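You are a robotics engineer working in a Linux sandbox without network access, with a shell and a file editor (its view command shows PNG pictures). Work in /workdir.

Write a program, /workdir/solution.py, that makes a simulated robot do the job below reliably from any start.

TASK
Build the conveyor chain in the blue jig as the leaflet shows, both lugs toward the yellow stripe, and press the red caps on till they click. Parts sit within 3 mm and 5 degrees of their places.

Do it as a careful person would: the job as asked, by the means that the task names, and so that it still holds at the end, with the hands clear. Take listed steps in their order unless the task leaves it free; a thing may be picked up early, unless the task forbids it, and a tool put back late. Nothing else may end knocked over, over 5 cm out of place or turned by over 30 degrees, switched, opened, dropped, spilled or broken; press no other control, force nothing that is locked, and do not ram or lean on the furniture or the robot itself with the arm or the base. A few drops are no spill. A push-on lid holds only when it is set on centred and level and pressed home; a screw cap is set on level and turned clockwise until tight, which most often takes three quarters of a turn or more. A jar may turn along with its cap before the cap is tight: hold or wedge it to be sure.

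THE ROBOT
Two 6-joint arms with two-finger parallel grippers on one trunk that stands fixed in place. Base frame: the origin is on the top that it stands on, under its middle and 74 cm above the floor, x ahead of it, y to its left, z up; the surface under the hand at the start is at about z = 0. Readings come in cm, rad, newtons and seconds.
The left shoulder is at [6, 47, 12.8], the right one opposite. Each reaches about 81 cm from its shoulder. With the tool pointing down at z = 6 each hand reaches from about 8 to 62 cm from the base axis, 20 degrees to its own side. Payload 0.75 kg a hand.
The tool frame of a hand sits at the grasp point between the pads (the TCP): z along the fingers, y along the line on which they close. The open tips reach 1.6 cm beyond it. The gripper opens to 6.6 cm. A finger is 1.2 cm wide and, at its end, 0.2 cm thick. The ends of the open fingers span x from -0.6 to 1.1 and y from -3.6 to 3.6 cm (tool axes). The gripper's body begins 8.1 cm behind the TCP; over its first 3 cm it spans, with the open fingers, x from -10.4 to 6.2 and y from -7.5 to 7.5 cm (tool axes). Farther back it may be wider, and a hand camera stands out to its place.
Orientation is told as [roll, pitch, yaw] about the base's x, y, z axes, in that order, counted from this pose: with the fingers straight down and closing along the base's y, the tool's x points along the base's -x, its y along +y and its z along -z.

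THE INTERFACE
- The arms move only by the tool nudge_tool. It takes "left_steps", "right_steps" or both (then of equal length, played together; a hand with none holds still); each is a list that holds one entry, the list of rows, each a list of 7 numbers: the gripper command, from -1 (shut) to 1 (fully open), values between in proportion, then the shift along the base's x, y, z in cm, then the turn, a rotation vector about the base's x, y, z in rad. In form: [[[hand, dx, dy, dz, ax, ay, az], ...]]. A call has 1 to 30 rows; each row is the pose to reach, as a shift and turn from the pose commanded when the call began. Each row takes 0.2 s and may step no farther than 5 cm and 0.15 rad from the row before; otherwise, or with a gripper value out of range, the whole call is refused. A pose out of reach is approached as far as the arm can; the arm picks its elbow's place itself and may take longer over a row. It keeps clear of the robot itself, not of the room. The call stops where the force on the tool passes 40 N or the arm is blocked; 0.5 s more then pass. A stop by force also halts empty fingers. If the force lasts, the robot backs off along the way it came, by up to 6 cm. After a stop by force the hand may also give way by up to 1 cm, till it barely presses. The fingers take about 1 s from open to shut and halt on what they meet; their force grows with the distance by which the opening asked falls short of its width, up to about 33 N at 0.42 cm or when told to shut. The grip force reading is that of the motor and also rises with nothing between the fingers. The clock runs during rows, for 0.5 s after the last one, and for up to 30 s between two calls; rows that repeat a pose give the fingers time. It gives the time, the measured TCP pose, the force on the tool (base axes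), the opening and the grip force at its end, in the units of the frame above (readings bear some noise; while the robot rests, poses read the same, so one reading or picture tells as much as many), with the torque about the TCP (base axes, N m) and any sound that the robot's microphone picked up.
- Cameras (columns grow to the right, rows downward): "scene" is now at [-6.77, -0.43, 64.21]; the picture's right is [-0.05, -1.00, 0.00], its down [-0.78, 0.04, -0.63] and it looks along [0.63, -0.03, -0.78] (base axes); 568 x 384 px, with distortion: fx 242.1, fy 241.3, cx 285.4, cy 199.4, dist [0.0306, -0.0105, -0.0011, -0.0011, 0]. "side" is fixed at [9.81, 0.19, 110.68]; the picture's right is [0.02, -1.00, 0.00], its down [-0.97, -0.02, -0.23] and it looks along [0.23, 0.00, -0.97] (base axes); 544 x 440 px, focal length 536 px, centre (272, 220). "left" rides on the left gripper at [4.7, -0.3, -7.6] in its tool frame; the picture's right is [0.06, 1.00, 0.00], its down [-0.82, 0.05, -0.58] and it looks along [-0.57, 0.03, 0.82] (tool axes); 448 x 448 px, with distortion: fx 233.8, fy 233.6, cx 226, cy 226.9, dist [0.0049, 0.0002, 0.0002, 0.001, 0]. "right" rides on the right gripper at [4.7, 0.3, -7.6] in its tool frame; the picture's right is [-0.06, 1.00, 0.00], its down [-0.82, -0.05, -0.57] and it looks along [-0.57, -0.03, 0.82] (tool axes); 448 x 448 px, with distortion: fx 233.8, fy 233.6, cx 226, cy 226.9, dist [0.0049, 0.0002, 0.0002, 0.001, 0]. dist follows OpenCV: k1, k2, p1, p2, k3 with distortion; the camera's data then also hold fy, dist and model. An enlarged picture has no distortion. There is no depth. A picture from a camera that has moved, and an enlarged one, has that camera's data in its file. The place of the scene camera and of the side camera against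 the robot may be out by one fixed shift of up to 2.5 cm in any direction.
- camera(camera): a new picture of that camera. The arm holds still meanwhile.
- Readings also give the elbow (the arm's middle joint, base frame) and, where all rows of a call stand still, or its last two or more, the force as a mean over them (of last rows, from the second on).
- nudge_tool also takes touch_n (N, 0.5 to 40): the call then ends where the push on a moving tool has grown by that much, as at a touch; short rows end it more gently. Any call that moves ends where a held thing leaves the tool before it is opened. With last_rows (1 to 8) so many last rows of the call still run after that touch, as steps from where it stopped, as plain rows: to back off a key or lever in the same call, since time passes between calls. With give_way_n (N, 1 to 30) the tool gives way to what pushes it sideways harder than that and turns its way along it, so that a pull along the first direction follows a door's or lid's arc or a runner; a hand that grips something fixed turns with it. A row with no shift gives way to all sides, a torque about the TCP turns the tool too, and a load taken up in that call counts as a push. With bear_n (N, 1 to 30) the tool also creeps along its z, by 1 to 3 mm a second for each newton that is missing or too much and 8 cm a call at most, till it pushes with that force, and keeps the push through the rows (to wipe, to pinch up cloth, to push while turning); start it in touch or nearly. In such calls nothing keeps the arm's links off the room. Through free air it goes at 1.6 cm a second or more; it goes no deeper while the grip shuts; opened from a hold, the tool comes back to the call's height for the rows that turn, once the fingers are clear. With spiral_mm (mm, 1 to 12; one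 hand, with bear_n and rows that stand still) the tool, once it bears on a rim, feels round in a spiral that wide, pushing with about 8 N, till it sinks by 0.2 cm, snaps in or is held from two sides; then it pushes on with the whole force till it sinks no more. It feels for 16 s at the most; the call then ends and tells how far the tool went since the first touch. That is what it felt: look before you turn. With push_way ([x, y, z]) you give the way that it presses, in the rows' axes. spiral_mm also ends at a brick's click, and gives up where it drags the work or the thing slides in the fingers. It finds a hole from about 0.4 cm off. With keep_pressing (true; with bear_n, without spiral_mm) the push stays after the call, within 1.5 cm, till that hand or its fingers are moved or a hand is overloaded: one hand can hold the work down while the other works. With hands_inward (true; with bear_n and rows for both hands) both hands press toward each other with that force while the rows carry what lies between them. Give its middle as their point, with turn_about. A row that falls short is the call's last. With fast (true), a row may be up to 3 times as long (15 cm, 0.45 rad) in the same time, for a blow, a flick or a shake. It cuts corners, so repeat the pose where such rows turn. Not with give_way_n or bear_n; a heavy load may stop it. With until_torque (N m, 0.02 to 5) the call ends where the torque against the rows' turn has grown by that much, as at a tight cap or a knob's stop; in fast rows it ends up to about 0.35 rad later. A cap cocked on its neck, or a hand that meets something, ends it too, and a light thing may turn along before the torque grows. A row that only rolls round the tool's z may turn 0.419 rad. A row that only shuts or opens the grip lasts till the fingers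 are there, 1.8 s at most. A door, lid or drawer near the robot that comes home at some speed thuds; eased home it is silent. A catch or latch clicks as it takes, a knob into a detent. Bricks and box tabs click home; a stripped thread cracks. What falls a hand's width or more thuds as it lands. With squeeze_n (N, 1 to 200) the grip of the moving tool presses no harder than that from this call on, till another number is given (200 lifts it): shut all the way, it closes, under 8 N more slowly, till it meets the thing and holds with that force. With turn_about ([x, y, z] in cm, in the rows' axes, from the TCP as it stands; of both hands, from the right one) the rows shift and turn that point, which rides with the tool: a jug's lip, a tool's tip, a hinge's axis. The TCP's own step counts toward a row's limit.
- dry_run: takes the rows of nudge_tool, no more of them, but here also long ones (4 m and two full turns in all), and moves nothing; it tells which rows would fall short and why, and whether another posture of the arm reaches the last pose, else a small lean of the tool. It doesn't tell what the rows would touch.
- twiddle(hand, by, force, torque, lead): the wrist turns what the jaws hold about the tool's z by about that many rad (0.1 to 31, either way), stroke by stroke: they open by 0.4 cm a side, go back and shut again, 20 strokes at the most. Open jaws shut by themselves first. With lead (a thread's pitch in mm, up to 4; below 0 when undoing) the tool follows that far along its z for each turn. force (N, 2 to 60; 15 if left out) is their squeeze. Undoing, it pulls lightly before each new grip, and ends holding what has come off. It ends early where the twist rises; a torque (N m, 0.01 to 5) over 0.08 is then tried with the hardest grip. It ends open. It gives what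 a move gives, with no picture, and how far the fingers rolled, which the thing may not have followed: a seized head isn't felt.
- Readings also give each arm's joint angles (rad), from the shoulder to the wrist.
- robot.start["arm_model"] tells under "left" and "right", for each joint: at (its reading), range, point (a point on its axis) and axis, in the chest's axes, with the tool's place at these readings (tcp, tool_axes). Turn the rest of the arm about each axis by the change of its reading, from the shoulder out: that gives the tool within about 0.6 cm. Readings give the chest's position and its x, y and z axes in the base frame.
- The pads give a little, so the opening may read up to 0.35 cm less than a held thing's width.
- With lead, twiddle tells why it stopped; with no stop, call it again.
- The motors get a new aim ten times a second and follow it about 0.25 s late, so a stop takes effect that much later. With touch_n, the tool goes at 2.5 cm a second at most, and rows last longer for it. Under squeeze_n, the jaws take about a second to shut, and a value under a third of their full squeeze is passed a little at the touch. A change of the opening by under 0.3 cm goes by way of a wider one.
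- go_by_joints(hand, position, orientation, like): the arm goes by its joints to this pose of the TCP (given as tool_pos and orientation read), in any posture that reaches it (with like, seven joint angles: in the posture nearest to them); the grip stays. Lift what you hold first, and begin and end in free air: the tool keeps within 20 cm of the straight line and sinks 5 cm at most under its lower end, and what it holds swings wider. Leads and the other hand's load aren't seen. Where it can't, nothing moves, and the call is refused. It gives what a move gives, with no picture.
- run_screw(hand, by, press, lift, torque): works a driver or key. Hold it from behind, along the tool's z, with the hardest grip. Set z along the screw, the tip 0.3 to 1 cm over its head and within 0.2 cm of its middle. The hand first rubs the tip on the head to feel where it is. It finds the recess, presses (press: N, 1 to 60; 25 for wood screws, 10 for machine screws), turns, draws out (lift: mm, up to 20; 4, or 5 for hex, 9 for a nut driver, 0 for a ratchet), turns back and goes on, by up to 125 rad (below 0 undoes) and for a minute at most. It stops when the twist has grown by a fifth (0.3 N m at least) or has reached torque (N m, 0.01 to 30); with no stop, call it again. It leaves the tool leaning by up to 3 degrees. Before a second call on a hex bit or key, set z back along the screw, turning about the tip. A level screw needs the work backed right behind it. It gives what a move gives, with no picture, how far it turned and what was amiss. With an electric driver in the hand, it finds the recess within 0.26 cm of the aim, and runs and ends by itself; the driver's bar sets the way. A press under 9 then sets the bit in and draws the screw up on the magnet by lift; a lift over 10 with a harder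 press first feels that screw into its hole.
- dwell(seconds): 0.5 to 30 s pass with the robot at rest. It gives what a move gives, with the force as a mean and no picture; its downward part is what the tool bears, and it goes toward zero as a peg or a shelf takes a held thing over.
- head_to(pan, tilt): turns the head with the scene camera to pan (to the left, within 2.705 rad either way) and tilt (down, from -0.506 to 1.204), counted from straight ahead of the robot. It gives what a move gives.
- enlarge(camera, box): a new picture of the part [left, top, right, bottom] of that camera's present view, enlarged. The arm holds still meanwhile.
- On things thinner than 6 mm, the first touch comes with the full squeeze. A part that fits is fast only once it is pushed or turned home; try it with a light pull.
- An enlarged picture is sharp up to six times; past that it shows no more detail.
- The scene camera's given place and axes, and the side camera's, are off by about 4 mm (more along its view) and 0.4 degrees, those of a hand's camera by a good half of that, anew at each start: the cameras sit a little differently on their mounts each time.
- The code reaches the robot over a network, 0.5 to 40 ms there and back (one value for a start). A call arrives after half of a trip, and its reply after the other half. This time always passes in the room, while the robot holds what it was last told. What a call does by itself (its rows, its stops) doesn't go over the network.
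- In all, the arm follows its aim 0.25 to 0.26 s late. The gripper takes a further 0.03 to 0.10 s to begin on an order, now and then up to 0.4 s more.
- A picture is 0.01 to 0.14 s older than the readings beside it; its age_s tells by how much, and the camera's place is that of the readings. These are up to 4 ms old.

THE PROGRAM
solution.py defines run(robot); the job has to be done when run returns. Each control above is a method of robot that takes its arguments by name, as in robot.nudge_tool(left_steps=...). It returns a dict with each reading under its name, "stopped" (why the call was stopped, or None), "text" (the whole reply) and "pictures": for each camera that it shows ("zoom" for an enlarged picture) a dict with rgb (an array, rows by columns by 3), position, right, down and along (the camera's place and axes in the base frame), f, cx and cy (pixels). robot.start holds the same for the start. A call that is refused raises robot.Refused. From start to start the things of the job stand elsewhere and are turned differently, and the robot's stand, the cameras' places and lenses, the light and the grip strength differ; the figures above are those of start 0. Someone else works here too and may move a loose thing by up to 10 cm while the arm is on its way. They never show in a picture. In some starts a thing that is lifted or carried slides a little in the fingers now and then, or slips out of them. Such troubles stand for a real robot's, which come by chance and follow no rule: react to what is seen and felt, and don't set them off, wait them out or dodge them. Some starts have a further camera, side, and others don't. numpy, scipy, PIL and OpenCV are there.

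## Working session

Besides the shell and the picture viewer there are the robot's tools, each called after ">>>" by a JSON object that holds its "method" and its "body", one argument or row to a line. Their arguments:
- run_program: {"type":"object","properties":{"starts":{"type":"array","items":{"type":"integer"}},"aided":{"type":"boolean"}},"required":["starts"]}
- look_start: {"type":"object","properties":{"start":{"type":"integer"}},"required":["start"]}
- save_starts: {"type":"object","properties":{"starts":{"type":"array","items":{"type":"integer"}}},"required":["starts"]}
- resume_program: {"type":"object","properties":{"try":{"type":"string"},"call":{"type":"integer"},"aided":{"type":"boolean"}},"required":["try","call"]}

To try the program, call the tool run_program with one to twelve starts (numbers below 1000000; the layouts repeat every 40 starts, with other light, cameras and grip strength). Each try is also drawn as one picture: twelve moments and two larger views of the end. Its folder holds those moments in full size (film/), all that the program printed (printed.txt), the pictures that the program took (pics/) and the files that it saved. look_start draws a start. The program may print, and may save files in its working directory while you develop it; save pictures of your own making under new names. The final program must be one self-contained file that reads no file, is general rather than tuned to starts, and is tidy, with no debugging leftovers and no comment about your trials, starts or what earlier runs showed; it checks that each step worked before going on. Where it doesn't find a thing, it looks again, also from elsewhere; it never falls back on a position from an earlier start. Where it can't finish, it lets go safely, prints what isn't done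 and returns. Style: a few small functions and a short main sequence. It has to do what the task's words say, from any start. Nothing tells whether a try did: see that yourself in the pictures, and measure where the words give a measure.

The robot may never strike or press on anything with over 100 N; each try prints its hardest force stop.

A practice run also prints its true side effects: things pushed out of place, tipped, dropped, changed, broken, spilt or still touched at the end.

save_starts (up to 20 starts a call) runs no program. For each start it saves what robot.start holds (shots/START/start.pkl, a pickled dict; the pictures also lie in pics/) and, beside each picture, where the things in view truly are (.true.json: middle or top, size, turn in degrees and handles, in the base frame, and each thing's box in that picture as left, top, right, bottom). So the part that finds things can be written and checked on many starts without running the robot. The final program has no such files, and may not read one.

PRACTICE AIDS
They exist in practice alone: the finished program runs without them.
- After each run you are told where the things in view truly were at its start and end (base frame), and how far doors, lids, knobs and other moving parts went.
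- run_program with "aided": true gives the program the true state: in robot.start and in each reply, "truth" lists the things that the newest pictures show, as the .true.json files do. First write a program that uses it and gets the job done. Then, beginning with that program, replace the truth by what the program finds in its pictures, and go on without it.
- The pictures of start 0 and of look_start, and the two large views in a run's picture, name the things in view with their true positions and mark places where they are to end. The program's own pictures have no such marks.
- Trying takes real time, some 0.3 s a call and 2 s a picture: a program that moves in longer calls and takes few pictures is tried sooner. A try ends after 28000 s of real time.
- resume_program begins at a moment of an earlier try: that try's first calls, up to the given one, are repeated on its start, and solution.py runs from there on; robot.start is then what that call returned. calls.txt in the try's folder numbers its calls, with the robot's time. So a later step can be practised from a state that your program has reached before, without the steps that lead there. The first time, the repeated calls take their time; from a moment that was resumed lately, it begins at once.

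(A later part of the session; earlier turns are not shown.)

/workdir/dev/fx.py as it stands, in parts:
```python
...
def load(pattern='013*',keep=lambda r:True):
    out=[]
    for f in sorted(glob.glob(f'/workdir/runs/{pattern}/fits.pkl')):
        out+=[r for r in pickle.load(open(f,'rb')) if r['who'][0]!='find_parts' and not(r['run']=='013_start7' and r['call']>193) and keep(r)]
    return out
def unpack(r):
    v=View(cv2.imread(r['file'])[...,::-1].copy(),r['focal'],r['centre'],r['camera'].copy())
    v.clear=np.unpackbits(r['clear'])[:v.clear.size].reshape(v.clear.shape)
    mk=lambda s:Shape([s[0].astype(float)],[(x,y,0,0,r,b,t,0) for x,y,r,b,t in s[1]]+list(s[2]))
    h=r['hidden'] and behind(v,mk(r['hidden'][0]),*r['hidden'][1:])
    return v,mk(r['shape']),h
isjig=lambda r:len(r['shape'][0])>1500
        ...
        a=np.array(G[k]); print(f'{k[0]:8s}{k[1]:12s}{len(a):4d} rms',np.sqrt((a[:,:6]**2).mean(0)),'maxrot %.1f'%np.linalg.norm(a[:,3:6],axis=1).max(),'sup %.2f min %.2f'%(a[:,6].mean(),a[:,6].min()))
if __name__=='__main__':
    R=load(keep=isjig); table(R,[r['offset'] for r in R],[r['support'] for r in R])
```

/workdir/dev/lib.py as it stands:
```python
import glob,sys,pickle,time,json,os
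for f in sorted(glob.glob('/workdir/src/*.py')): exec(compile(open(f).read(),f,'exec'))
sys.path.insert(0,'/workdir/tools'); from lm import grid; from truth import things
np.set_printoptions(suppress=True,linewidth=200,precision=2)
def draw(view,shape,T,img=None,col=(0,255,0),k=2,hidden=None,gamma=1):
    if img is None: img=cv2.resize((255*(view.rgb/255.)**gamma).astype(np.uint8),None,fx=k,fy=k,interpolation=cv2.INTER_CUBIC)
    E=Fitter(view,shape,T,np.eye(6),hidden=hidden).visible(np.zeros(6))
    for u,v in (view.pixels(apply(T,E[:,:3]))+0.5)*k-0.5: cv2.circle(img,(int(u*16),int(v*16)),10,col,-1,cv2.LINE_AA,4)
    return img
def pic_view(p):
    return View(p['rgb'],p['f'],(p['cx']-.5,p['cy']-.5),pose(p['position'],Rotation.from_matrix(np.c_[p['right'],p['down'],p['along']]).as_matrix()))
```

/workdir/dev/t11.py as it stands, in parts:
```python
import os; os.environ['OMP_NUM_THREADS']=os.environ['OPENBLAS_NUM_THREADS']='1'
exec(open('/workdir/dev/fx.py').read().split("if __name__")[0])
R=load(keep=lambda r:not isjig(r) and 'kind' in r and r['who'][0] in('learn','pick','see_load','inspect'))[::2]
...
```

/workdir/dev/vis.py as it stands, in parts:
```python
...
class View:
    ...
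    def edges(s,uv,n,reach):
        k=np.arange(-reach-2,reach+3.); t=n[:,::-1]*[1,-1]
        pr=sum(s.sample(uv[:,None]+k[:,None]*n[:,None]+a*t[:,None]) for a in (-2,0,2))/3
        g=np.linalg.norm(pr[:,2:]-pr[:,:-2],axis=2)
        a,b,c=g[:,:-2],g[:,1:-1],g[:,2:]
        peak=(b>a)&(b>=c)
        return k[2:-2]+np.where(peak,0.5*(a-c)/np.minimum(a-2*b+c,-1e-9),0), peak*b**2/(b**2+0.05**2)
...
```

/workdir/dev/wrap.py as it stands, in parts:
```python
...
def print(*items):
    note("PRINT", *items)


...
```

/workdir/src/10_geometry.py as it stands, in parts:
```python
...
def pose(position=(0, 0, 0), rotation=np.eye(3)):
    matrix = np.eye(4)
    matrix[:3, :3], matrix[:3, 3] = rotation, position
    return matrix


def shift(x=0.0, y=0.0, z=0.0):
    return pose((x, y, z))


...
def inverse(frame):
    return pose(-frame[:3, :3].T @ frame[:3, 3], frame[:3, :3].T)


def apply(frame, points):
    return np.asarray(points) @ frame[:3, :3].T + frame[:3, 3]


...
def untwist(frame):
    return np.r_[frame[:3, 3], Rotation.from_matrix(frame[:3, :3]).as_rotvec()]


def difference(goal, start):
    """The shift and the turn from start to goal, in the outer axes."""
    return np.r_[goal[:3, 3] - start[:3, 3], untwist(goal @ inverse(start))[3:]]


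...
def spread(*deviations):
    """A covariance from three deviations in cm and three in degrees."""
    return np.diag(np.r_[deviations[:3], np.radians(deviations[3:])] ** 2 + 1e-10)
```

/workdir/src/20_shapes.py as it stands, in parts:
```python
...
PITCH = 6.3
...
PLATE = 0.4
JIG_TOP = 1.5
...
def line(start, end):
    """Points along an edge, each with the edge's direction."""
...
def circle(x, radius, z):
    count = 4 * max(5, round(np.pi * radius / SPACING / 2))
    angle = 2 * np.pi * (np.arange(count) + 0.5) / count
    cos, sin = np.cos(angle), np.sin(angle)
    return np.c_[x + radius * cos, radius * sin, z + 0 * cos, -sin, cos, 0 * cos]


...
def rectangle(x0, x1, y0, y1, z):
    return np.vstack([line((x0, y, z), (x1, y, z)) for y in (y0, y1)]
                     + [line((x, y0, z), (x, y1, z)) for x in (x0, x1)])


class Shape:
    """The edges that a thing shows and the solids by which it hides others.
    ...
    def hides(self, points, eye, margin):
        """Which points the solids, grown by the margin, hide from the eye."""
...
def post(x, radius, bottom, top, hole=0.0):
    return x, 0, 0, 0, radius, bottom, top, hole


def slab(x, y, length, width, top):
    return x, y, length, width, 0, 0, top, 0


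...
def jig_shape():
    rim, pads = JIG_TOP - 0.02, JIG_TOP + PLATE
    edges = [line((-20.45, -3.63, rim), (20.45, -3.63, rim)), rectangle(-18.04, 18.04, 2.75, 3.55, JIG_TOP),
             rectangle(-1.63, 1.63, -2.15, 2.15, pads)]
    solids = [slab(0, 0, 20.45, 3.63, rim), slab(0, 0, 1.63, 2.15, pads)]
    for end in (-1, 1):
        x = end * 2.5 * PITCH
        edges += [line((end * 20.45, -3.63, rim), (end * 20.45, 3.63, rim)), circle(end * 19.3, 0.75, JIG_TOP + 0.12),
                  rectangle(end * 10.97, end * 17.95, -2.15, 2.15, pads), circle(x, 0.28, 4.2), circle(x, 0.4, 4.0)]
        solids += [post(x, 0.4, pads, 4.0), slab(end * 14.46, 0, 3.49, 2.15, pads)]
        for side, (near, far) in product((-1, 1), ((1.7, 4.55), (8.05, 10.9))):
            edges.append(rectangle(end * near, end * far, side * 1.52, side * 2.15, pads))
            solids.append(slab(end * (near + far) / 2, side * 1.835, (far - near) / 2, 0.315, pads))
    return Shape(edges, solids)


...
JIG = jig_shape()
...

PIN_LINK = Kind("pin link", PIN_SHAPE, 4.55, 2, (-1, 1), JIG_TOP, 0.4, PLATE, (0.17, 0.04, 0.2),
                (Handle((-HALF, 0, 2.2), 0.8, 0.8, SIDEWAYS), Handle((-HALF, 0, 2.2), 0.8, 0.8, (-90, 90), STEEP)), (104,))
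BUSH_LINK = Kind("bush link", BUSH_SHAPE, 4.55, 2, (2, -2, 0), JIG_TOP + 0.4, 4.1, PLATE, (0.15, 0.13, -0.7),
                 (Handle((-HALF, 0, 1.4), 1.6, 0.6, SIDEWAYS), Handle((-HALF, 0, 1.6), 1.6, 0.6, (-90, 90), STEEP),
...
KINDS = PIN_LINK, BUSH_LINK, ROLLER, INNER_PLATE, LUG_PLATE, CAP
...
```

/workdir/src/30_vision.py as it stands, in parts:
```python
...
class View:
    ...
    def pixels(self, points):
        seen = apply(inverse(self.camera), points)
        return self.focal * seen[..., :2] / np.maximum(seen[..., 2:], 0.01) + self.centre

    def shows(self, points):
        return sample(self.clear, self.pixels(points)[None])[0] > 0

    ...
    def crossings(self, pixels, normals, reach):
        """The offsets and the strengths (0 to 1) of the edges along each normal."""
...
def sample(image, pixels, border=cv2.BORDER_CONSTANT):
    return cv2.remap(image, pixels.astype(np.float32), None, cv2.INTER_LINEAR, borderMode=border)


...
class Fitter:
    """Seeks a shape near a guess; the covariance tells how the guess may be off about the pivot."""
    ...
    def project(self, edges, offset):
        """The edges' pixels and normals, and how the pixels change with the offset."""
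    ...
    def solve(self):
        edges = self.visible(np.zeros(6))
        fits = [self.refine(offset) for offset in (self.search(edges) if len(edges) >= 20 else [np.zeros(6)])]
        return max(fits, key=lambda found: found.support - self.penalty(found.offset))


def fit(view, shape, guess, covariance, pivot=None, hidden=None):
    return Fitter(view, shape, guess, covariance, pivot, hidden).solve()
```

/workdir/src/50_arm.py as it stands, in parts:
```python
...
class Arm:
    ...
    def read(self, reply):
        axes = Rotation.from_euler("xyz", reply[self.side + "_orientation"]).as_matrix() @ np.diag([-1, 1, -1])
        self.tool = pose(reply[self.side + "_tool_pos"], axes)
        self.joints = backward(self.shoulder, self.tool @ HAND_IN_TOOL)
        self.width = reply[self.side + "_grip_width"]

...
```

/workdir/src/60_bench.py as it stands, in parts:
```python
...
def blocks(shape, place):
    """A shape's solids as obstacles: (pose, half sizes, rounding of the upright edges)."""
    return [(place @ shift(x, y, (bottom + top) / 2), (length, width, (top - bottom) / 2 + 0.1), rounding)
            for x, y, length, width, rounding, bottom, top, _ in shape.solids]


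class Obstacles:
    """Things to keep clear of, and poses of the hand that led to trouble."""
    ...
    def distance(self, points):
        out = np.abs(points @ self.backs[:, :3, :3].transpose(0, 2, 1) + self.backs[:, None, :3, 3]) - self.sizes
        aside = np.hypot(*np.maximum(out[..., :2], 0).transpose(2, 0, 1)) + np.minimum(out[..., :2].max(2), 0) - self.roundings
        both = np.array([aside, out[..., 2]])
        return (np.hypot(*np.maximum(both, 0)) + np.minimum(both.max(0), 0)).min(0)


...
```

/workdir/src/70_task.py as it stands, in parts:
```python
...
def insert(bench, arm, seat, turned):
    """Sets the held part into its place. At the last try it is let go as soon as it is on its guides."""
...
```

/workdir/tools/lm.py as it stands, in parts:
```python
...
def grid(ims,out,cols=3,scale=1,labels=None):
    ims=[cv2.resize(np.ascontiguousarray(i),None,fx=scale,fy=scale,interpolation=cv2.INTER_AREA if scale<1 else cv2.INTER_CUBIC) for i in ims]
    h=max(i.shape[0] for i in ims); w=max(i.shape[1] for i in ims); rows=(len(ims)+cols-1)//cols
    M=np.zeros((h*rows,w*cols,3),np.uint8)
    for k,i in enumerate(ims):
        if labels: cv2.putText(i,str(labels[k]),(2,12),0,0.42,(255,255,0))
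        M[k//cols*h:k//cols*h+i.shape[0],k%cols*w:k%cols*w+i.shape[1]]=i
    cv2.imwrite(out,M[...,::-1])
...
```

```bash
cd /workdir && cat > dev/bj.py <<'E'
import os; os.environ['OMP_NUM_THREADS']=os.environ['OPENBLAS_NUM_THREADS']='1'
exec(open('/workdir/dev/fx.py').read().split("if __name__")[0])
np.set_printoptions(precision=3)
R=load('01[37]*',keep=lambda r:isjig(r) and r['who'][0] in('learn','align','inspect') and r.get('kind','-') in('-','pin link','bush link') and r['support']>.5 and r['call']<160)
print(len(R)); R=R[::2]
NS=len(JIG.solids)
def ln(a,b,n):
    a=np.array(a,float); w=np.subtract(b,a); s=(np.arange(n)[:,None]+.5)/n
    return np.c_[a+s*w,np.tile(w/np.linalg.norm(w),(n,1))]
def ci(x,r,z,n=16):
    a=2*np.pi*(np.arange(n)+.5)/n; c,s=np.cos(a),np.sin(a); return np.c_[x+r*c,r*s,z+0*c,-s,c,0*c]
P0=dict(W=3.7,L=20.5,cb=.15,cbz=.15,s0=2.75,s1=3.55,SL=18.04,zs=1.52,PW=2.2,C=1.68,E0=10.92,E1=18.,P=1.9,c=.1,cz=.1,RI=1.47,RO=2.2,R0=4.6,R1=8.0,PR=1.9,pt=.28,pz=4.2,pz2=4.0,bx=19.3,br=.75,bz=1.62)
def make(W,L,cb,cbz,s0,s1,SL,zs,PW,C,E0,E1,P,c,cz,RI,RO,R0,R1,PR,pt,pz,pz2,bx,br,bz):
    G=collections.defaultdict(list); so=[]
    def rect(name,x0,x1,y0,y1,z,nx,ny):
        G[name+'L']+=[ln((x0,y,z),(x1,y,z),nx) for y in(y0,y1)]; G[name+'S']+=[ln((x,y0,z),(x,y1,z),ny) for x in(x0,x1)]
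    def box(name,x0,x1,y0,y1,z,c,cz,nx,ny,foot=True):
        x0,x1=sorted((x0,x1)); y0,y1=sorted((y0,y1))
        rect(name+'top',x0+c,x1-c,y0+c,y1-c,z,nx,ny); rect(name+'out',x0,x1,y0,y1,z-cz,nx,ny)
        if foot: rect(name+'foot',x0,x1,y0,y1,1.5,nx,ny)
        so.extend([slab((x0+x1)/2,(y0+y1)/2,(x1-x0)/2,(y1-y0)/2,z-cz),slab((x0+x1)/2,(y0+y1)/2,(x1-x0)/2-c,(y1-y0)/2-c,z)])
    box('base',-L,L,-W,W,1.5,cb,cbz,100,16,False); rect('stripe',-SL,SL,s0,s1,zs,90,3)
    box('pad',-C,C,-PW,PW,P,c,cz,8,10)
    for e in(-1,1):
        box('pad',e*E0,e*E1,-PW,PW,P,c,cz,16,10)
        for s,(a,b) in product((-1,1),((C,R0),(R1,E0))): box('rail',e*a,e*b,s*RI,s*RO,PR,c,cz,8,2)
        G['post']+=[ci(e*15.75,pt,pz),ci(e*15.75,.4,pz2)]; G['bolt']+=[ci(e*bx,br,bz)]; so.append(post(e*15.75,.4,P,pz2))
    names=np.concatenate([[k]*sum(map(len,v)) for k,v in G.items()])
    return np.vstack([e for v in G.values() for e in v]),so,names
def prep(r):
    v,s,h=unpack(r); v.rgb=None; return v,s.solids[NS:],h,s.edges[len(JIG.edges) if r['run'][:3]=='017' else 10**6:]
def vis(V,T,E,so):
    v,extra,h,_=V; eye=(inverse(T)@v.camera)[:3,3]; ok=v.shows(apply(T,E[:,:3])); i=np.where(ok)[0]
    bad=Shape([E],so).hides(E[i,:3],eye,-.02)|Shape([E],extra).hides(E[i,:3],eye,.12)
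    if h: bad|=h(apply(T,E[i,:3]))
    return i[~bad]
if __name__=='__main__':
  Vs=[prep(r) for r in R]; Ts=[r['pose'] for r in R]; par=dict(P0); K=list(par)
  for sg in (3,2.5,2,1.6,1.3,1.1,1,1,1):
    E,so,names=make(**par); I=[vis(V,T,E,so) for V,T in zip(Vs,Ts)]
    for it in range(3):
        E,so,names=make(**par); dE=np.array([(make(**{**par,k:par[k]+1e-3})[0]-E)[:,:3]/1e-3 for k in K])
        H=np.eye(len(K))*30; b=np.array([P0[k]-par[k] for k in K])*30; keep=[]; st=collections.defaultdict(list)
        for V,T,i,r in zip(Vs,Ts,I,R):
            v=V[0]; piv=T@shift(*E[i,:3].mean(0)); F=Fitter(v,None,T,np.eye(6),piv); uv,n,ch=F.project(E[i],np.zeros(6)); B=(ch*n).sum(2).T
            A=np.einsum('kij,ij->ik',dE[:,i],B[:,:3])
            off,e=v.crossings(uv,n,int(3*sg)+1); w=e*np.exp(-off**2/2/sg**2); W=w.sum(1); m=(w*off).sum(1)/(W+1e-9); W=W/(W+.3)/sg**2
            pr=np.diag([1/.3**2]*3+[1/.03**2]*3); o=untwist(inverse(piv)@r['pose']@inverse(T)@piv)
            Hb=np.linalg.inv((B.T*W)@B+pr); C=(A.T*W)@B; gb=B.T@(W*m)+pr@o
            H+=(A.T*W)@A-C@Hb@C.T; b+=A.T@(W*m)-C@Hb@gb; keep.append((F,Hb,C,gb))
            for nm,s,mm in zip(names[i],w.max(1),m): st[nm].append(s)
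        x=np.linalg.solve(H,b)*1.5
        for k,d in zip(K,x): par[k]+=d
        Ts=[F.pose(Hb@(1.5*gb-C.T@x)) for F,Hb,C,gb in keep]
    print(sg,' '.join(f'{k}={v:.3f}' for k,v in par.items()),flush=True) if sg<1.2 else 0
  print({str(k):round(float(np.mean(v)),2) for k,v in st.items()})
  pickle.dump((par,Ts),open('/tmp/bj.pkl','wb'))
E
time python dev/bj.py; cat /tmp/r1.txt /tmp/r2.txt | tail -7
```

```text
285
1.1 W=3.614 L=20.417 cb=0.001 cbz=0.012 s0=2.712 s1=3.608 SL=18.026 zs=1.513 PW=2.145 C=1.699 E0=10.969 E1=17.942 P=1.791 c=-0.007 cz=-0.004 RI=1.493 RO=2.152 R0=4.592 R1=8.083 PR=1.786 pt=0.379 pz=3.897 pz2=3.907 bx=19.340 br=0.757 bz=1.709
1 W=3.614 L=20.419 cb=0.001 cbz=0.011 s0=2.719 s1=3.610 SL=18.031 zs=1.503 PW=2.145 C=1.699 E0=10.972 E1=17.944 P=1.795 c=-0.006 cz=-0.004 RI=1.494 RO=2.151 R0=4.594 R1=8.080 PR=1.789 pt=0.381 pz=3.907 pz2=3.918 bx=19.339 br=0.759 bz=1.700
1 W=3.614 L=20.418 cb=0.001 cbz=0.011 s0=2.722 s1=3.610 SL=18.032 zs=1.498 PW=2.144 C=1.700 E0=10.974 E1=17.944 P=1.798 c=-0.006 cz=-0.003 RI=1.494 RO=2.149 R0=4.592 R1=8.078 PR=1.792 pt=0.381 pz=3.910 pz2=3.921 bx=19.338 br=0.759 bz=1.699
1 W=3.615 L=20.416 cb=0.001 cbz=0.010 s0=2.724 s1=3.611 SL=18.032 zs=1.495 PW=2.143 C=1.699 E0=10.978 E1=17.943 P=1.805 c=-0.006 cz=-0.003 RI=1.495 RO=2.148 R0=4.592 R1=8.082 PR=1.803 pt=0.381 pz=3.922 pz2=3.935 bx=19.334 br=0.760 bz=1.706
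{'basetopL': 0.87, 'basetopS': 0.89, 'baseoutL': 0.87, 'baseoutS': 0.89, 'stripeL': 0.83, 'stripeS': 0.75, 'padtopL': 0.82, 'padtopS': 0.75, 'padoutL': 0.81, 'padoutS': 0.75, 'padfootL': 0.69, 'padfootS': 0.69, 'railtopL': 0.74, 'railtopS': 0.67, 'railoutL': 0.74, 'railoutS': 0.67, 'railfootL': 0.69, 'railfootS': 0.6, 'post': 0.7, 'bolt': 0.68}
017_start18 615 615 228
017_start45 702 702 306
017_start48 749 749 294
017_start50 775 775 296
017_start59 649 649 245
017_start46 911 911 1125
017_start41 856 856 1794
real	0m34.811s
user	0m21.527s
sys	0m0.631s
```

```bash
cd /workdir && cat > /tmp/a.py <<'E'
exec(open('/workdir/dev/bj.py').read().split("if __name__=='__main__':\n  Vs")[0])
# rectified strips of the jig, averaged along x over the rails, against the direction of view
rows=[]
for r in R:
    eye=(inverse(r['pose'])@r['camera'])[:3,3]; rows.append((np.degrees(np.arctan2(eye[1],eye[2]-1.5)),r['focal']/np.hypot(eye[1],eye[2]-1.5),r))
rows=[x for x in rows if x[1]>24 and x[2].get('kind')!='bush link']; rows.sort(key=lambda x:x[0]); print(len(rows),[int(x[0]) for x in rows])
ims=[];lab=[]
for a,s,r in [rows[int(k)] for k in np.linspace(0,len(rows)-1,6)]:
    v,sh,h=unpack(r); im=draw(v,sh,r['pose'],k=2,hidden=h,gamma=.7); im0=cv2.resize((255*(v.rgb/255.)**.7).astype(np.uint8),None,fx=2,fy=2,interpolation=cv2.INTER_CUBIC)
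    im[:,:]=im; ims.append(im[100:700,150:750]); lab.append(f"{r['run']} {r['call']} {a:.0f}")
grid(ims,'/workdir/view/a.png',3,1,lab)
E
python /tmp/a.py
```

```text
285
42 [-25, -24, -22, -22, -22, -21, -21, -20, -15, -15, -13, -13, -5, 3, 11, 13, 13, 13, 13, 13, 13, 15, 15, 15, 15, 18, 18, 19, 19, 19, 20, 20, 20, 21, 21, 22, 22, 22, 23, 23, 23, 23]
```

View /workdir/view/a.png

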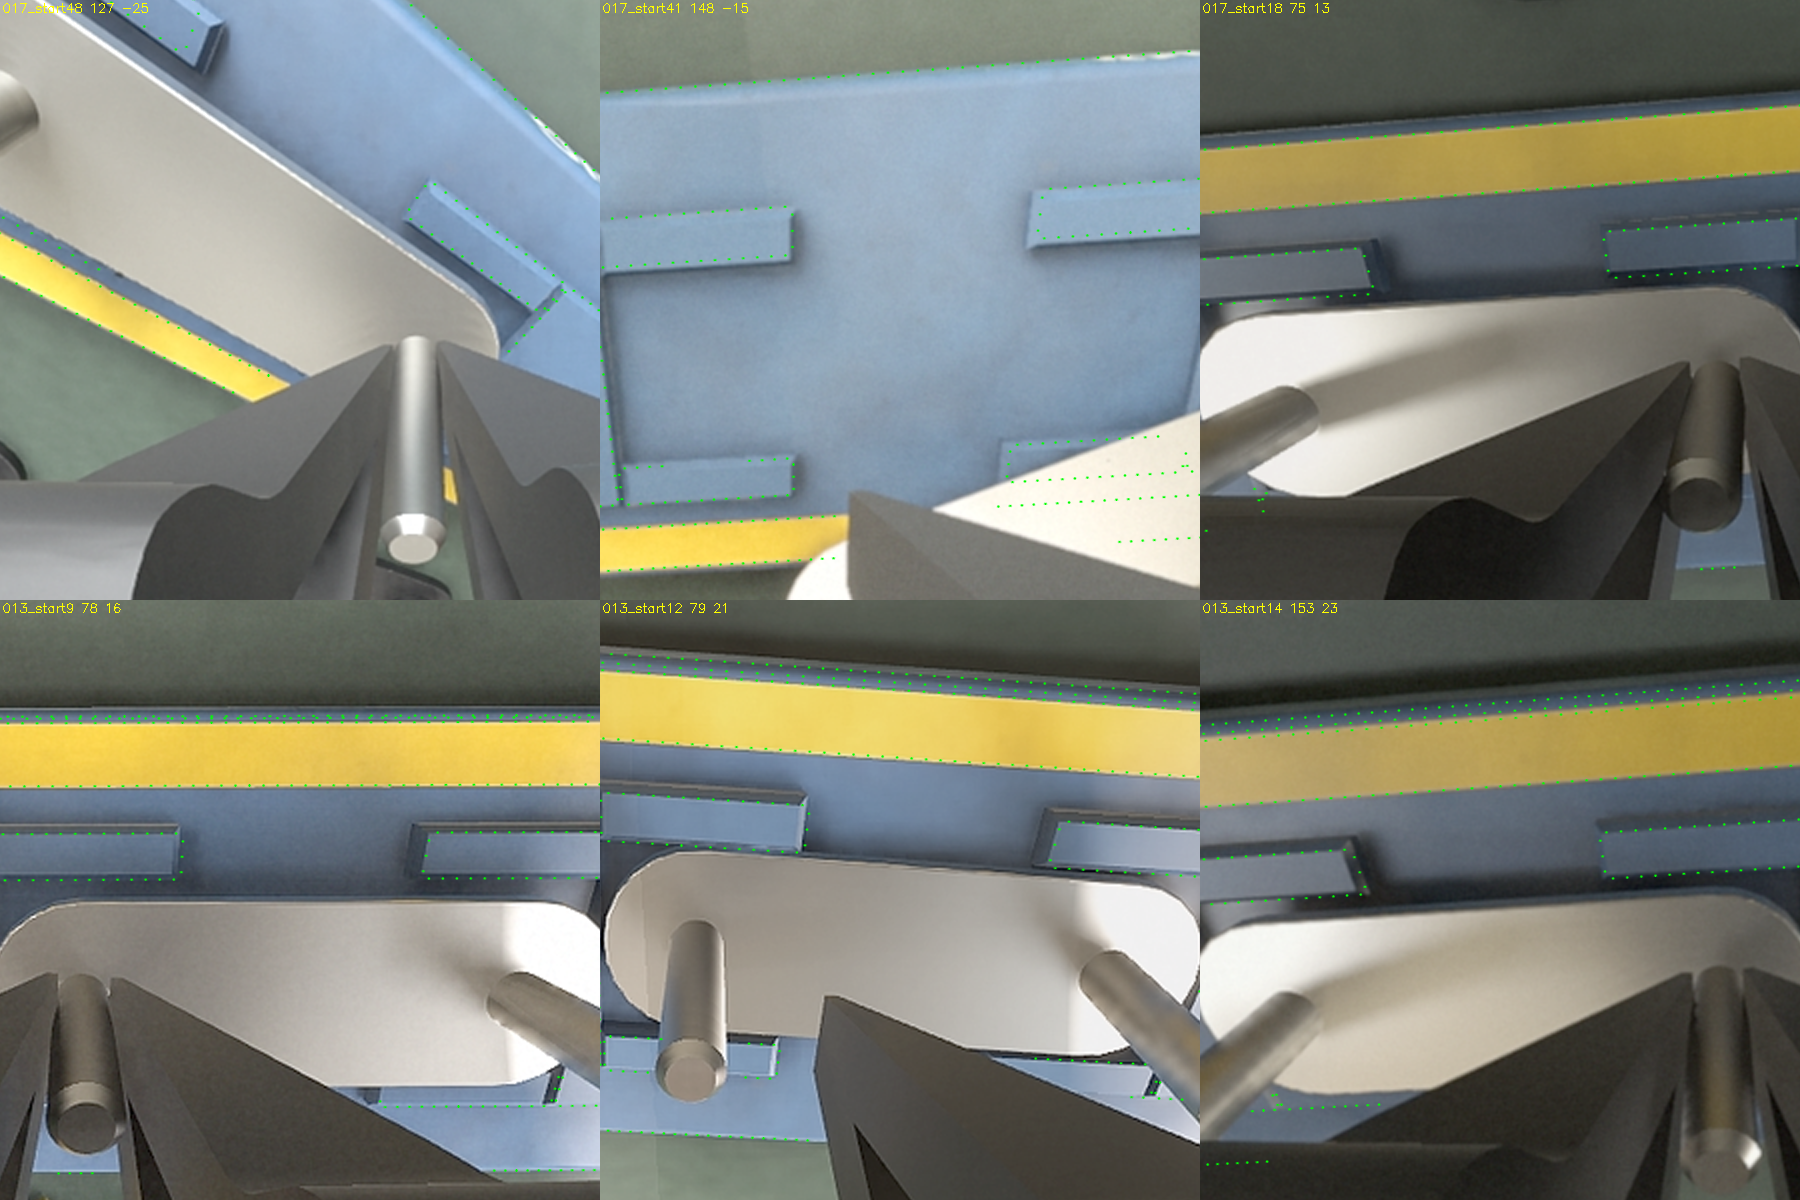

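```bash
cd /workdir && cat > dev/t12.py <<'E'
"""seated parts against jig-model variants"""
import os; os.environ['OMP_NUM_THREADS']=os.environ['OPENBLAS_NUM_THREADS']='1'
exec(open('/workdir/dev/fx.py').read().split("if __name__")[0])
A=load('017*',keep=lambda r:r['who'][0]=='inspect')
P=[(a,b) for a,b in zip(A,A[1:]) if isjig(a) and b['call']==a['call'] and b['support']>.6 and a['support']>.5 and abs(b['offset'][2])<.4]
N0=2000
exec(open('/workdir/keep/src017/20_shapes.py').read().split('def finger_shape')[0].split('def jig_shape')[1].join(['def old_jig','']))
N0=len(old_jig().edges)
def jig_edges(yo=3.63,zo=1.48,ys=0,zy=1.4,ri=1.52,ro=2.15,s0=2.75,s1=3.55,zs=1.5,high=1.9,C=1.63,r0=4.55,r1=8.05,e0=10.97,e1=17.95,pz=4.2,foot=0,bz=1.62):
    e=[line((-20.45,-yo,zo),(20.45,-yo,zo))]+[line((x,-yo,zo),(x,yo,zo)) for x in(-20.45,20.45)]
    if ys: e+=[line((-20.45,ys,zy),(20.45,ys,zy))]
    e+=[rectangle(-18.04,18.04,s0,s1,zs),rectangle(-C,C,-ro,ro,high)]
    for end in(-1,1):
        x=end*2.5*PITCH
        e+=[rectangle(end*e0,end*e1,-ro,ro,high),circle(x,.28,pz),circle(x,.4,pz-.2),circle(end*19.3,.75,bz)]
        for side,(a,b) in product((-1,1),((1.7,r0),(r1,10.9))): e.append(rectangle(end*a,end*b,side*ri,side*ro,high))
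    return np.vstack(e)
def one(x):
    i,kw=x; a,b=P[i]; v,s,h=unpack(a); s.edges=np.vstack([jig_edges(**kw),s.edges[N0:]])
    f=fit(v,s,a['pose'],spread(.3,.3,.4,.6,.6,.6),a['pivot'],h); place=inverse(a['pose'])@b['guess']
    eye=(inverse(a['pose'])@a['camera'])[:3,3]-place[:3,3]
    return np.r_[difference(inverse(f.pose)@b['pose'],place)*[1,1,1,57,57,57],f.support,np.degrees(np.arctan2(eye[1],eye[2]))]
if __name__=='__main__':
  kinds=sys.argv[2].split(',') if len(sys.argv)>2 else [k.name for k in KINDS]
  P=[p for p in P if p[0]['kind'] in kinds]; K=np.array([p[0]['kind'] for p in P])
  with Pool(2) as p:
    for kw in eval(sys.argv[1]):
      O=np.array(p.map(one,[(i,kw) for i in range(len(P))])); print(kw)
      for k in kinds:
        for nm,m in (('+',O[:,7]>0),('-',O[:,7]<=0)):
            o=O[m&(K==k)]
            if len(o): print(f'  {k[:5]:5s}{nm}{len(o):3d}',o[:,[1,2,3,6]].mean(0),'sd',o[:,:4].std(0),end='')
        print(flush=True)
E
time python dev/t12.py "[{}]"; cat /tmp/r1.txt /tmp/r2.txt | tail -4
```

```text
{}
  pin l+  8 [ 0.04  0.07 -0.21  0.8 ] sd [0.04 0.03 0.03 0.37]  pin l-  3 [ 0.1  -0.13 -0.39  0.7 ] sd [0.09 0.02 0.1  0.8 ]
  bush + 14 [ 0.01  0.02 -0.03  0.74] sd [0.03 0.04 0.03 0.42]  bush - 15 [ 0.08 -0.11  0.08  0.68] sd [0.06 0.04 0.07 0.34]
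  rolle+ 34 [ 0.02  0.07 -0.16  0.72] sd [0.05 0.04 0.03 0.57]  rolle- 20 [-0.    0.07 -0.44  0.69] sd [0.06 0.05 0.05 0.69]
  inner+ 18 [ 0.   -0.03  0.39  0.7 ] sd [0.05 0.05 0.04 0.78]  inner-  9 [-0.01 -0.07 -0.71  0.68] sd [0.03 0.04 0.05 0.49]
  lug p+ 18 [-0.01  0.03 -0.81  0.73] sd [0.02 0.02 0.03 0.72]
  cap  + 21 [ 0.01 -0.19  0.58  0.69] sd [0.05 0.03 0.06 0.88]  cap  - 15 [-0.03 -0.19 -0.98  0.71] sd [0.06 0.03 0.04 0.98]
017_start50 775 775 296
017_start59 649 649 245
017_start46 911 911 1125
017_start41 856 856 1794
real	0m42.872s
user	0m38.153s
sys	0m1.295s
```

```bash
cd /workdir && pkill -f dev/replay.py; time python dev/t12.py "[dict(yo=3.7,zo=1.35),dict(yo=3.7,zo=1.35,s0=2.7,s1=3.5),dict(yo=3.7,zo=1.35,s0=2.7,s1=3.5,ri=1.55,C=1.6,r0=4.5,r1=8.1,e0=11,e1=17.9),dict(yo=3.7,zo=1.35,s0=2.7,s1=3.5,ri=1.5,ro=2.2,high=1.85,C=1.65,r0=4.6,r1=8.0),dict(yo=3.75,zo=1.35,ri=1.5,ro=2.2,high=1.85,C=1.65,r0=4.6,r1=8.0),dict(yo=3.8,zo=1.3,s0=2.75,s1=3.55,ri=1.5,ro=2.2,high=1.85,C=1.65,r0=4.6,r1=8.0)]" "pin link,bush link"
```

```text
{'yo': 3.7, 'zo': 1.35}
  pin l+  8 [ 0.04  0.07 -0.28  0.8 ] sd [0.04 0.03 0.04 0.51]  pin l-  3 [ 0.05  0.01 -1.48  0.73] sd [0.07 0.06 0.03 0.07]
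  bush + 14 [0.01 0.02 0.01 0.74] sd [0.03 0.04 0.04 0.41]  bush - 15 [ 0.04 -0.04  0.05  0.7 ] sd [0.03 0.04 0.07 0.32]
{'yo': 3.7, 'zo': 1.35, 's0': 2.7, 's1': 3.5}
  pin l+  8 [-0.01 -0.07 -1.15  0.8 ] sd [0.07 0.04 0.04 0.4 ]  pin l-  3 [ 0.06 -0.06 -1.69  0.73] sd [0.07 0.06 0.04 0.29]
  bush + 14 [-0.04 -0.05 -0.21  0.71] sd [0.04 0.04 0.03 0.46]  bush - 15 [ 0.04 -0.08 -0.31  0.7 ] sd [0.05 0.05 0.08 0.33]
{'yo': 3.7, 'zo': 1.35, 's0': 2.7, 's1': 3.5, 'ri': 1.55, 'C': 1.6, 'r0': 4.5, 'r1': 8.1, 'e0': 11, 'e1': 17.9}
  pin l+  8 [-0.01 -0.03 -1.02  0.78] sd [0.05 0.03 0.02 0.33]  pin l-  3 [ 0.06 -0.03 -2.06  0.76] sd [0.07 0.06 0.03 0.08]
  bush + 14 [-0.04 -0.06 -0.19  0.73] sd [0.05 0.04 0.03 0.47]  bush - 15 [ 0.03 -0.08 -0.28  0.69] sd [0.04 0.05 0.06 0.35]
{'yo': 3.7, 'zo': 1.35, 's0': 2.7, 's1': 3.5, 'ri': 1.5, 'ro': 2.2, 'high': 1.85, 'C': 1.65, 'r0': 4.6, 'r1': 8.0}
  pin l+  8 [-0.01 -0.03 -0.4   0.76] sd [0.08 0.03 0.06 0.68]  pin l-  3 [ 0.05 -0.08 -0.57  0.71] sd [0.08 0.06 0.02 0.24]
  bush + 14 [-0.05 -0.04 -0.21  0.74] sd [0.05 0.04 0.03 0.53]  bush - 15 [ 0.03 -0.06 -0.34  0.71] sd [0.04 0.04 0.07 0.4 ]
{'yo': 3.75, 'zo': 1.35, 'ri': 1.5, 'ro': 2.2, 'high': 1.85, 'C': 1.65, 'r0': 4.6, 'r1': 8.0}
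  pin l+  8 [ 0.05  0.14 -0.63  0.73] sd [0.06 0.03 0.1  1.59]  pin l-  3 [-0.    0.1  -0.98  0.79] sd [0.08 0.06 0.04 0.28]
  bush + 14 [ 0.    0.05 -0.21  0.64] sd [0.03 0.03 0.04 0.41]  bush - 15 [ 0.02 -0.01  0.08  0.71] sd [0.05 0.08 0.12 0.47]
{'yo': 3.8, 'zo': 1.3, 's0': 2.75, 's1': 3.55, 'ri': 1.5, 'ro': 2.2, 'high': 1.85, 'C': 1.65, 'r0': 4.6, 'r1': 8.0}
  pin l+  8 [ 0.05  0.17 -0.82  0.73] sd [0.05 0.03 0.08 1.59]  pin l-  3 [-0.05  0.19 -1.18  0.71] sd [0.02 0.07 0.03 0.89]
  bush + 14 [ 0.    0.06 -0.3   0.63] sd [0.03 0.03 0.05 0.41]  bush - 15 [-0.03  0.08 -0.12  0.66] sd [0.06 0.06 0.11 0.34]
real	0m13.671s
user	0m24.551s
sys	0m1.436s
```

```bash
cd /workdir && cat > /tmp/a.py <<'E'
exec(open('/workdir/dev/t12.py').read().split("if __name__=='__main__':\n  kinds")[0])
P=[p for i,p in enumerate(P) if p[0]['kind'] in('pin link','bush link') or (p[0]['kind']!='cap' and i%4==0)]; K=np.array([p[0]['kind'] for p in P])
kw=dict(yo=3.7,zo=1.35,ri=1.52,ro=2.15,s0=2.74,s1=3.54,zs=1.5,high=1.9,C=1.63,r0=4.55,r1=8.05,e0=10.97,pz=4.2,bz=1.62)
with Pool(2) as p:
    def cost(kw):
        O=np.array(p.map(one,[(i,kw) for i in range(len(P))])); O[K=='roller',2]-=.06
        return 1000*((O[:,0]**2*.3+O[:,1]**2+O[:,2]**2+((.05*O[:,3:5])**2).sum(1)).mean()-.06*O[:,6].mean())
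    best=cost(kw); print(cost({}),best)
    for step in(.04,.02):
        for k in kw:
            for d in(step,-step):
                moved=False
                while (c:=cost({**kw,k:kw[k]+d}))<best-.1: best=c; kw[k]=round(kw[k]+d,3); moved=True
                if moved: break
        print(best,kw,flush=True)
E
time python /tmp/a.py
```

```text
-29.483894938551483 -35.079770790958584
-37.664912975217185 {'yo': 3.7, 'zo': 1.35, 'ri': 1.52, 'ro': 2.15, 's0': 2.7, 's1': 3.54, 'zs': 1.54, 'high': 1.9, 'C': 1.59, 'r0': 4.59, 'r1': 8.05, 'e0': 10.97, 'pz': 4.2, 'bz': 1.62}
-38.29869755486082 {'yo': 3.7, 'zo': 1.35, 'ri': 1.52, 'ro': 2.13, 's0': 2.7, 's1': 3.54, 'zs': 1.54, 'high': 1.9, 'C': 1.59, 'r0': 4.59, 'r1': 8.05, 'e0': 10.97, 'pz': 4.2, 'bz': 1.62}
real	4m51.413s
user	8m46.414s
sys	0m20.368s
```

```bash
cd /workdir && cat > /tmp/e.py <<'E'
import sys; sys.path.insert(0,'tools'); from sub import sub
sub('src/20_shapes.py','''    rim, pads = JIG_TOP - 0.02, JIG_TOP + PLATE
    edges = [line((-20.45, -3.63, rim), (20.45, -3.63, rim)), rectangle(-18.04, 18.04, 2.75, 3.55, JIG_TOP),
             rectangle(-1.63, 1.63, -2.15, 2.15, pads)]
    solids = [slab(0, 0, 20.45, 3.63, rim), slab(0, 0, 1.63, 2.15, pads)]''','''    rim, pads = JIG_TOP - 0.15, JIG_TOP + PLATE
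    edges = [line((-20.45, -3.7, rim), (20.45, -3.7, rim)), rectangle(-18.04, 18.04, 2.7, 3.54, JIG_TOP + 0.04),
             rectangle(-1.6, 1.6, -2.14, 2.14, pads)]
    solids = [slab(0, 0, 20.45, 3.7, rim), slab(0, 0, 1.6, 2.14, pads)]''')
sub('src/20_shapes.py','''line((end * 20.45, -3.63, rim), (end * 20.45, 3.63, rim))''','line((end * 20.45, -3.7, rim), (end * 20.45, 3.7, rim))')
sub('src/20_shapes.py','end * 17.95, -2.15, 2.15, pads','end * 17.95, -2.14, 2.14, pads')
sub('src/20_shapes.py','0, 3.49, 2.15, pads','0, 3.49, 2.14, pads')
sub('src/20_shapes.py','((1.7, 4.55), (8.05, 10.9))','((1.7, 4.58), (8.05, 10.9))')
sub('src/20_shapes.py','side * 1.52, side * 2.15, pads','side * 1.52, side * 2.14, pads')
sub('src/20_shapes.py','side * 1.835, (far - near) / 2, 0.315, pads','side * 1.83, (far - near) / 2, 0.31, pads')
E
python /tmp/e.py
cat > /tmp/a.py <<'E'
exec(open('/workdir/dev/fx.py').read().split("if __name__")[0])
A=load('017*',keep=lambda r:(r['who'][0]=='pick' or r['who']==['learn','locate']) and r['support']>.5 and r['call']<600)
KN={k.name:k for k in KINDS}
def body(shape):
    p=np.random.default_rng(0).uniform(shape.edges[:,:3].min(0),shape.edges[:,:3].max(0),(1500,3))
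    return p[Obstacles(blocks(shape,np.eye(4))).distance(p)<-.15]
B={k:body(KN[k].shape) for k in KN}; G=collections.defaultdict(list); starts={}
f=lambda c:np.array([c[0]-c[1],c[2]-c[1],c[1]])
for r in A:
    v,s,h=unpack(r); L=np.log(v.rgb+8.).astype(np.float32)
    if r['run'] not in starts: starts[r['run']]=pickle.load(open(f"runs/{r['run']}/log.pkl",'rb'))[0]
    ref=np.log(np.median(starts[r['run']]['pictures'][r['side']]['rgb'][:300].reshape(-1,3),0)+8)
    P=apply(r['pose'],B[r['kind']]); P=P[v.shows(P)]
    c=np.median(sample(L,v.pixels(P)[None])[0],0); t=np.median(L[v.clear>0],0)
    G[r['kind']].append(np.r_[f(c),f(c-t),r['support']]); G['table'].append(np.r_[f(t),f(t-ref),0])
for k,a in G.items():
    print(k,len(a)); 
    for q in (0,5,50,95,100): print('   ',q,np.percentile(a,q,axis=0))
E
python /tmp/a.py
```

```text
pin link 48
    0 [-0.06 -0.21  4.01  0.04 -0.2  -0.85  0.64]
    5 [-0.04 -0.18  4.56  0.12 -0.1  -0.03  0.7 ]
    50 [ 0.02 -0.11  4.89  0.16  0.04  0.14  0.79]
    95 [ 0.09 -0.01  5.28  0.22  0.06  0.42  0.87]
    100 [ 0.12 -0.    5.39  0.25  0.07  0.61  0.9 ]
table 341
    0 [-0.23 -0.44  3.95 -0.1  -0.24 -0.66  0.  ]
    5 [-0.19 -0.25  4.09 -0.04 -0.1  -0.37  0.  ]
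    50 [-0.1  -0.16  4.53  0.   -0.02 -0.04  0.  ]
    95 [ 0.01 -0.05  4.99  0.06  0.03  0.3   0.  ]
    100 [0.09 0.08 5.2  0.2  0.27 0.57 0.  ]
bush link 64
    0 [-0.09 -0.22  3.25  0.07 -0.02 -1.29  0.65]
    5 [-0.07 -0.15  3.36  0.1   0.01 -1.12  0.67]
    50 [ 0.03 -0.06  3.79  0.13  0.1  -0.68  0.74]
    95 [ 0.1   0.02  4.22  0.16  0.14 -0.5   0.82]
    100 [ 0.17  0.09  4.52  0.17  0.14 -0.38  0.87]
roller 116
    0 [-0.06 -0.28  4.04  0.07 -0.07  0.08  0.68]
    5 [-0.   -0.23  4.71  0.09 -0.05  0.49  0.73]
    50 [ 0.04 -0.15  5.22  0.14  0.    0.78  0.86]
    95 [ 0.17 -0.03  5.56  0.16  0.14  0.95  0.91]
    100 [0.2  0.02 5.57 0.18 0.2  1.05 0.93]
inner plate 53
    0 [-0.16 -0.14  3.78 -0.07  0.07 -0.63  0.69]
    5 [-0.08 -0.09  3.87  0.02  0.08 -0.57  0.7 ]
    50 [-0.   -0.03  4.14  0.09  0.15 -0.42  0.76]
    95 [ 0.08  0.09  4.37  0.12  0.21 -0.17  0.8 ]
    100 [ 0.09  0.12  4.58  0.14  0.34 -0.12  0.85]
lug plate 30
    0 [ 0.02 -0.83  4.17  0.09 -0.58 -0.14  0.7 ]
    5 [ 0.06 -0.82  4.23  0.15 -0.58 -0.09  0.74]
    50 [ 0.19 -0.73  4.72  0.29 -0.51  0.1   0.78]
    95 [ 0.3  -0.5   5.47  0.31 -0.37  0.42  0.83]
    100 [ 0.34 -0.25  5.52  0.33 -0.11  0.51  0.83]
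cap 30
    0 [ 0.83 -0.27  3.64  0.88 -0.17 -0.7   0.61]
    5 [ 0.9  -0.25  3.75  0.94 -0.11 -0.6   0.66]
    50 [ 1.13 -0.18  4.16  1.21 -0.03 -0.36  0.71]
    95 [ 1.26 -0.09  4.6   1.3   0.04 -0.16  0.8 ]
    100 [ 1.3  -0.07  4.74  1.42  0.08 -0.14  0.83]
```

```bash
cd /workdir && for f in runs/01[2-7]_start*/out.txt; do grep -n -E "TROUBLE.*(slipped|held|missed)" $f | head -4 | while IFS=: read n rest; do echo "== ${f:5:11} $rest"; sed -n "$((n-4)),$((n-2))p" $f | sed 's/  */ /g; s/\[ /[/g; s/\b0\././g; s/,//g' | cut -c1-200; done; done | head -120
```

```text
== 012_start3/   71 TROUBLE the held pin link is not seen where it should be
 70 r settle 109.80 [26.39 -5.49 8.59] [.1 -.09 -.06 -.16 .01 -.16] w .72 F [-.5 .1 .8]
 71 fit see_load 217 .25 [-. . -.09 .12 -.88 -2.35] z 7.86
 71 fit see_load 287 .36 [1.67 .28 -1.55 -.25 1.16 .03] z 6.36
== 012_start3/  106 TROUBLE the held pin link is not seen where it should be
 105 l settle 158.20 [26.44 -5.44 7.93] [-.03 -.04 -.73 .69 -.05 .35] w .72 F [4.9 -12.9 -.5]
 106 fit see_load 204 .25 [-.1 -.02 .08 .01 1.95 -2.25] z 7.39
 106 fit see_load 148 .31 [-1.16 -.04 .05 -.19 4.65 .16] z 7.37
== 012_start3/  216 TROUBLE the held bush link is not seen where it should be
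 215 l settle 318.20 [26.15 13.52 8.53] [-.08 .01 -.08 .19 -.05 .18] w 1.53 F [.4 .4 .6]
 216 fit see_load 213 .32 [-.02 -.05 -.03 -.61 .23 -.9 ] z 7.94
 216 fit see_load 162 .42 [-.96 -.04 -.69 -.15 14.14 -12.36] z 7.36
== 012_start5/   95 TROUBLE the held pin link is not seen where it should be
 94 r settle 147.20 [35.98 .51 8.16] [.02 -.11 -.53 -.49 .21 -.06] w .70 F [9.2 14.1 .2]
 95 fit see_load 203 .27 [-.24 -.01 .02 -1.04 3.66 -5.87] z 7.59
 95 fit see_load 274 .38 [1.72 -.13 -1.23 -2.23 3.21 .28] z 6.38
== 012_start5/  162 TROUBLE the held bush link is not seen where it should be
 161 l settle 249.70 [32.83 -9.4 8.85] [-.04 -.06 .3 -.28 -.06 .03] w 1.54 F [1.3 -3.5 1.2]
 162 fit see_load 224 .41 [-.44 .03 .4 -.4 2.96 .61] z 8.40
 162 fit see_load 225 .40 [-.43 .02 .38 -.69 2.64 .62] z 8.38
== 012_start5/  199 TROUBLE the held bush link is not seen where it should be
 198 r settle 300.30 [35.78 -12.01 8.55] [-.09 -.02 -.02 .13 .23 -.16] w 1.54 F [.8 .9 1.3]
 199 fit see_load 205 .35 [.06 -.03 -.04 -1. -.47 -4.13] z 8.00
 199 fit see_load 148 .37 [-.76 .14 1.04 -.38 -12.95 .98] z 9.05
== 012_start5/  234 TROUBLE the held bush link is not seen where it should be
 233 r settle 348.50 [35.92 -5.78 8.13] [-.1 -.09 -.42 -.87 .53 .13] w 1.54 F [-1.5 -1.4 .1]
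 234 fit see_load 227 .36 [.01 .06 -.04 1.06 -1.24 .3 ] z 7.53
 234 fit see_load 227 .37 [.06 .05 -.05 1.19 -2.98 .25] z 7.51
== 012_start8/  176 TROUBLE the held bush link is not seen where it should be
 175 l settle 265.70 [34.86 1.22 6.85] [.01 -.05 -.06 .01 -.22 -.03] w 1.54 F [-1.2 2.3 .7]
 176 fit see_load 300 .44 [.71 .05 -.05 -.68 -3.03 -.84] z 6.43
 176 fit see_load 298 .46 [.75 -.05 .18 -.78 -4.43 -.36] z 6.69
== 012_start8/  212 TROUBLE the held bush link is not seen where it should be
 211 l settle 316.00 [36.03 1.36 7.63] [-.21 .04 -.79 .77 .03 -.04] w 1.54 F [9.5 -15.0 -.4]
 212 fit see_load 195 .33 [-.11 .03 -.13 1.22 -.24 -2.03] z 7.05
 212 fit see_load 146 .45 [-1.06 -.07 -.66 -1.91 14.34 -11.38] z 6.78
== 012_start8/  247 TROUBLE the held bush link is not seen where it should be
 246 l settle 372.70 [36.19 1.43 7.82] [-. .1 -.76 .63 .63 -.21] w 1.54 F [9.5 -14.5 .0]
 247 fit see_load 230 .29 [-.07 -.08 -.2 -1.6 -.14 3.18] z 6.99
 247 fit see_load 306 .38 [1.96 .12 -.82 .44 22.61 -.82] z 6.50
== 017_start41   75 TROUBLE the held pin link is not seen where it should be
 74 r settle 120.90 [36.56 -15.25 8.79] [-.05 -.01 .03 -.32 .64 -.03] w .76 F [-2.8 -1.4 1.0]
 75 fit see_load 182 .20 [-.08 -.03 -.03 1.94 -2.23 -.24] z 8.11
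 75 fit see_load 296 .28 [1.63 .13 -2. 1.54 3.71 4.48] z 5.84
== 017_start41  364 TROUBLE the bush link slipped out of the fingers
 361 PICK bush link [-.03 .06 .08 -.1 .09 -.06]
 362 r grip 696.10 [26.44 -4.13 .56] w 1.54 F [.2 .5 .6]
 364 r move 700.40 [26.4 -4.09 10.03] [-.04 .04 .03 -.07 .07 .11] w .00 F [.7 2.7 -.6]
== 017_start44  477 TROUBLE the fingers missed the bush link
 476 l move 902.60 [16.82 10.96 .72] [.2 -.15 .6 -.44 -.08 .09] w 2.98 F [1.9 1.3 13.4]
 476 PICK bush link [.08 .07 .64 .44 .07 -.09]
 477 l grip 903.60 [16.63 11.04 .7 ] w .00 F [-1.5 .9 -.7]
== 017_start44  534 TROUBLE the fingers missed the bush link
 533 l move 1006.10 [14.98 11.77 .5 ] [-.12 -.14 .36 -.23 -.19 -.44] w 2.94 F [-1.9 .9 7.8]
 533 PICK bush link [-.06 .13 .38 .41 .19 -.27]
 534 l grip 1007.10 [15. 11.71 .47] w .00 F [.4 -3.3 -2.2]
== 017_start46  121 TROUBLE the bush link slipped out of the fingers
 118 PICK bush link [-. .05 -. .12 . .03]
 119 r grip 180.80 [45.82 -4.31 .54] w 1.51 F [.8 .6 .0]
 121 r move 184.90 [45.79 -4.39 9.22] [-.03 -.07 -.78 -.5 .3 -.18] w .00 F [4.9 5.9 1.1]
== 017_start46  537 TROUBLE the inner plate slipped out of the fingers
 534 PICK inner plate [.12 -.01 .04 .26 -.01 .13]
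 535 l grip 849.70 [48.81 36.83 .87] w 2.74 F [.4 -.7 .5]
 537 l move 853.80 [48.99 36.76 9.99] [.18 -.07 -.01 -. -.23 -.05] w .00 F [2.0 -1.0 1.2]
```

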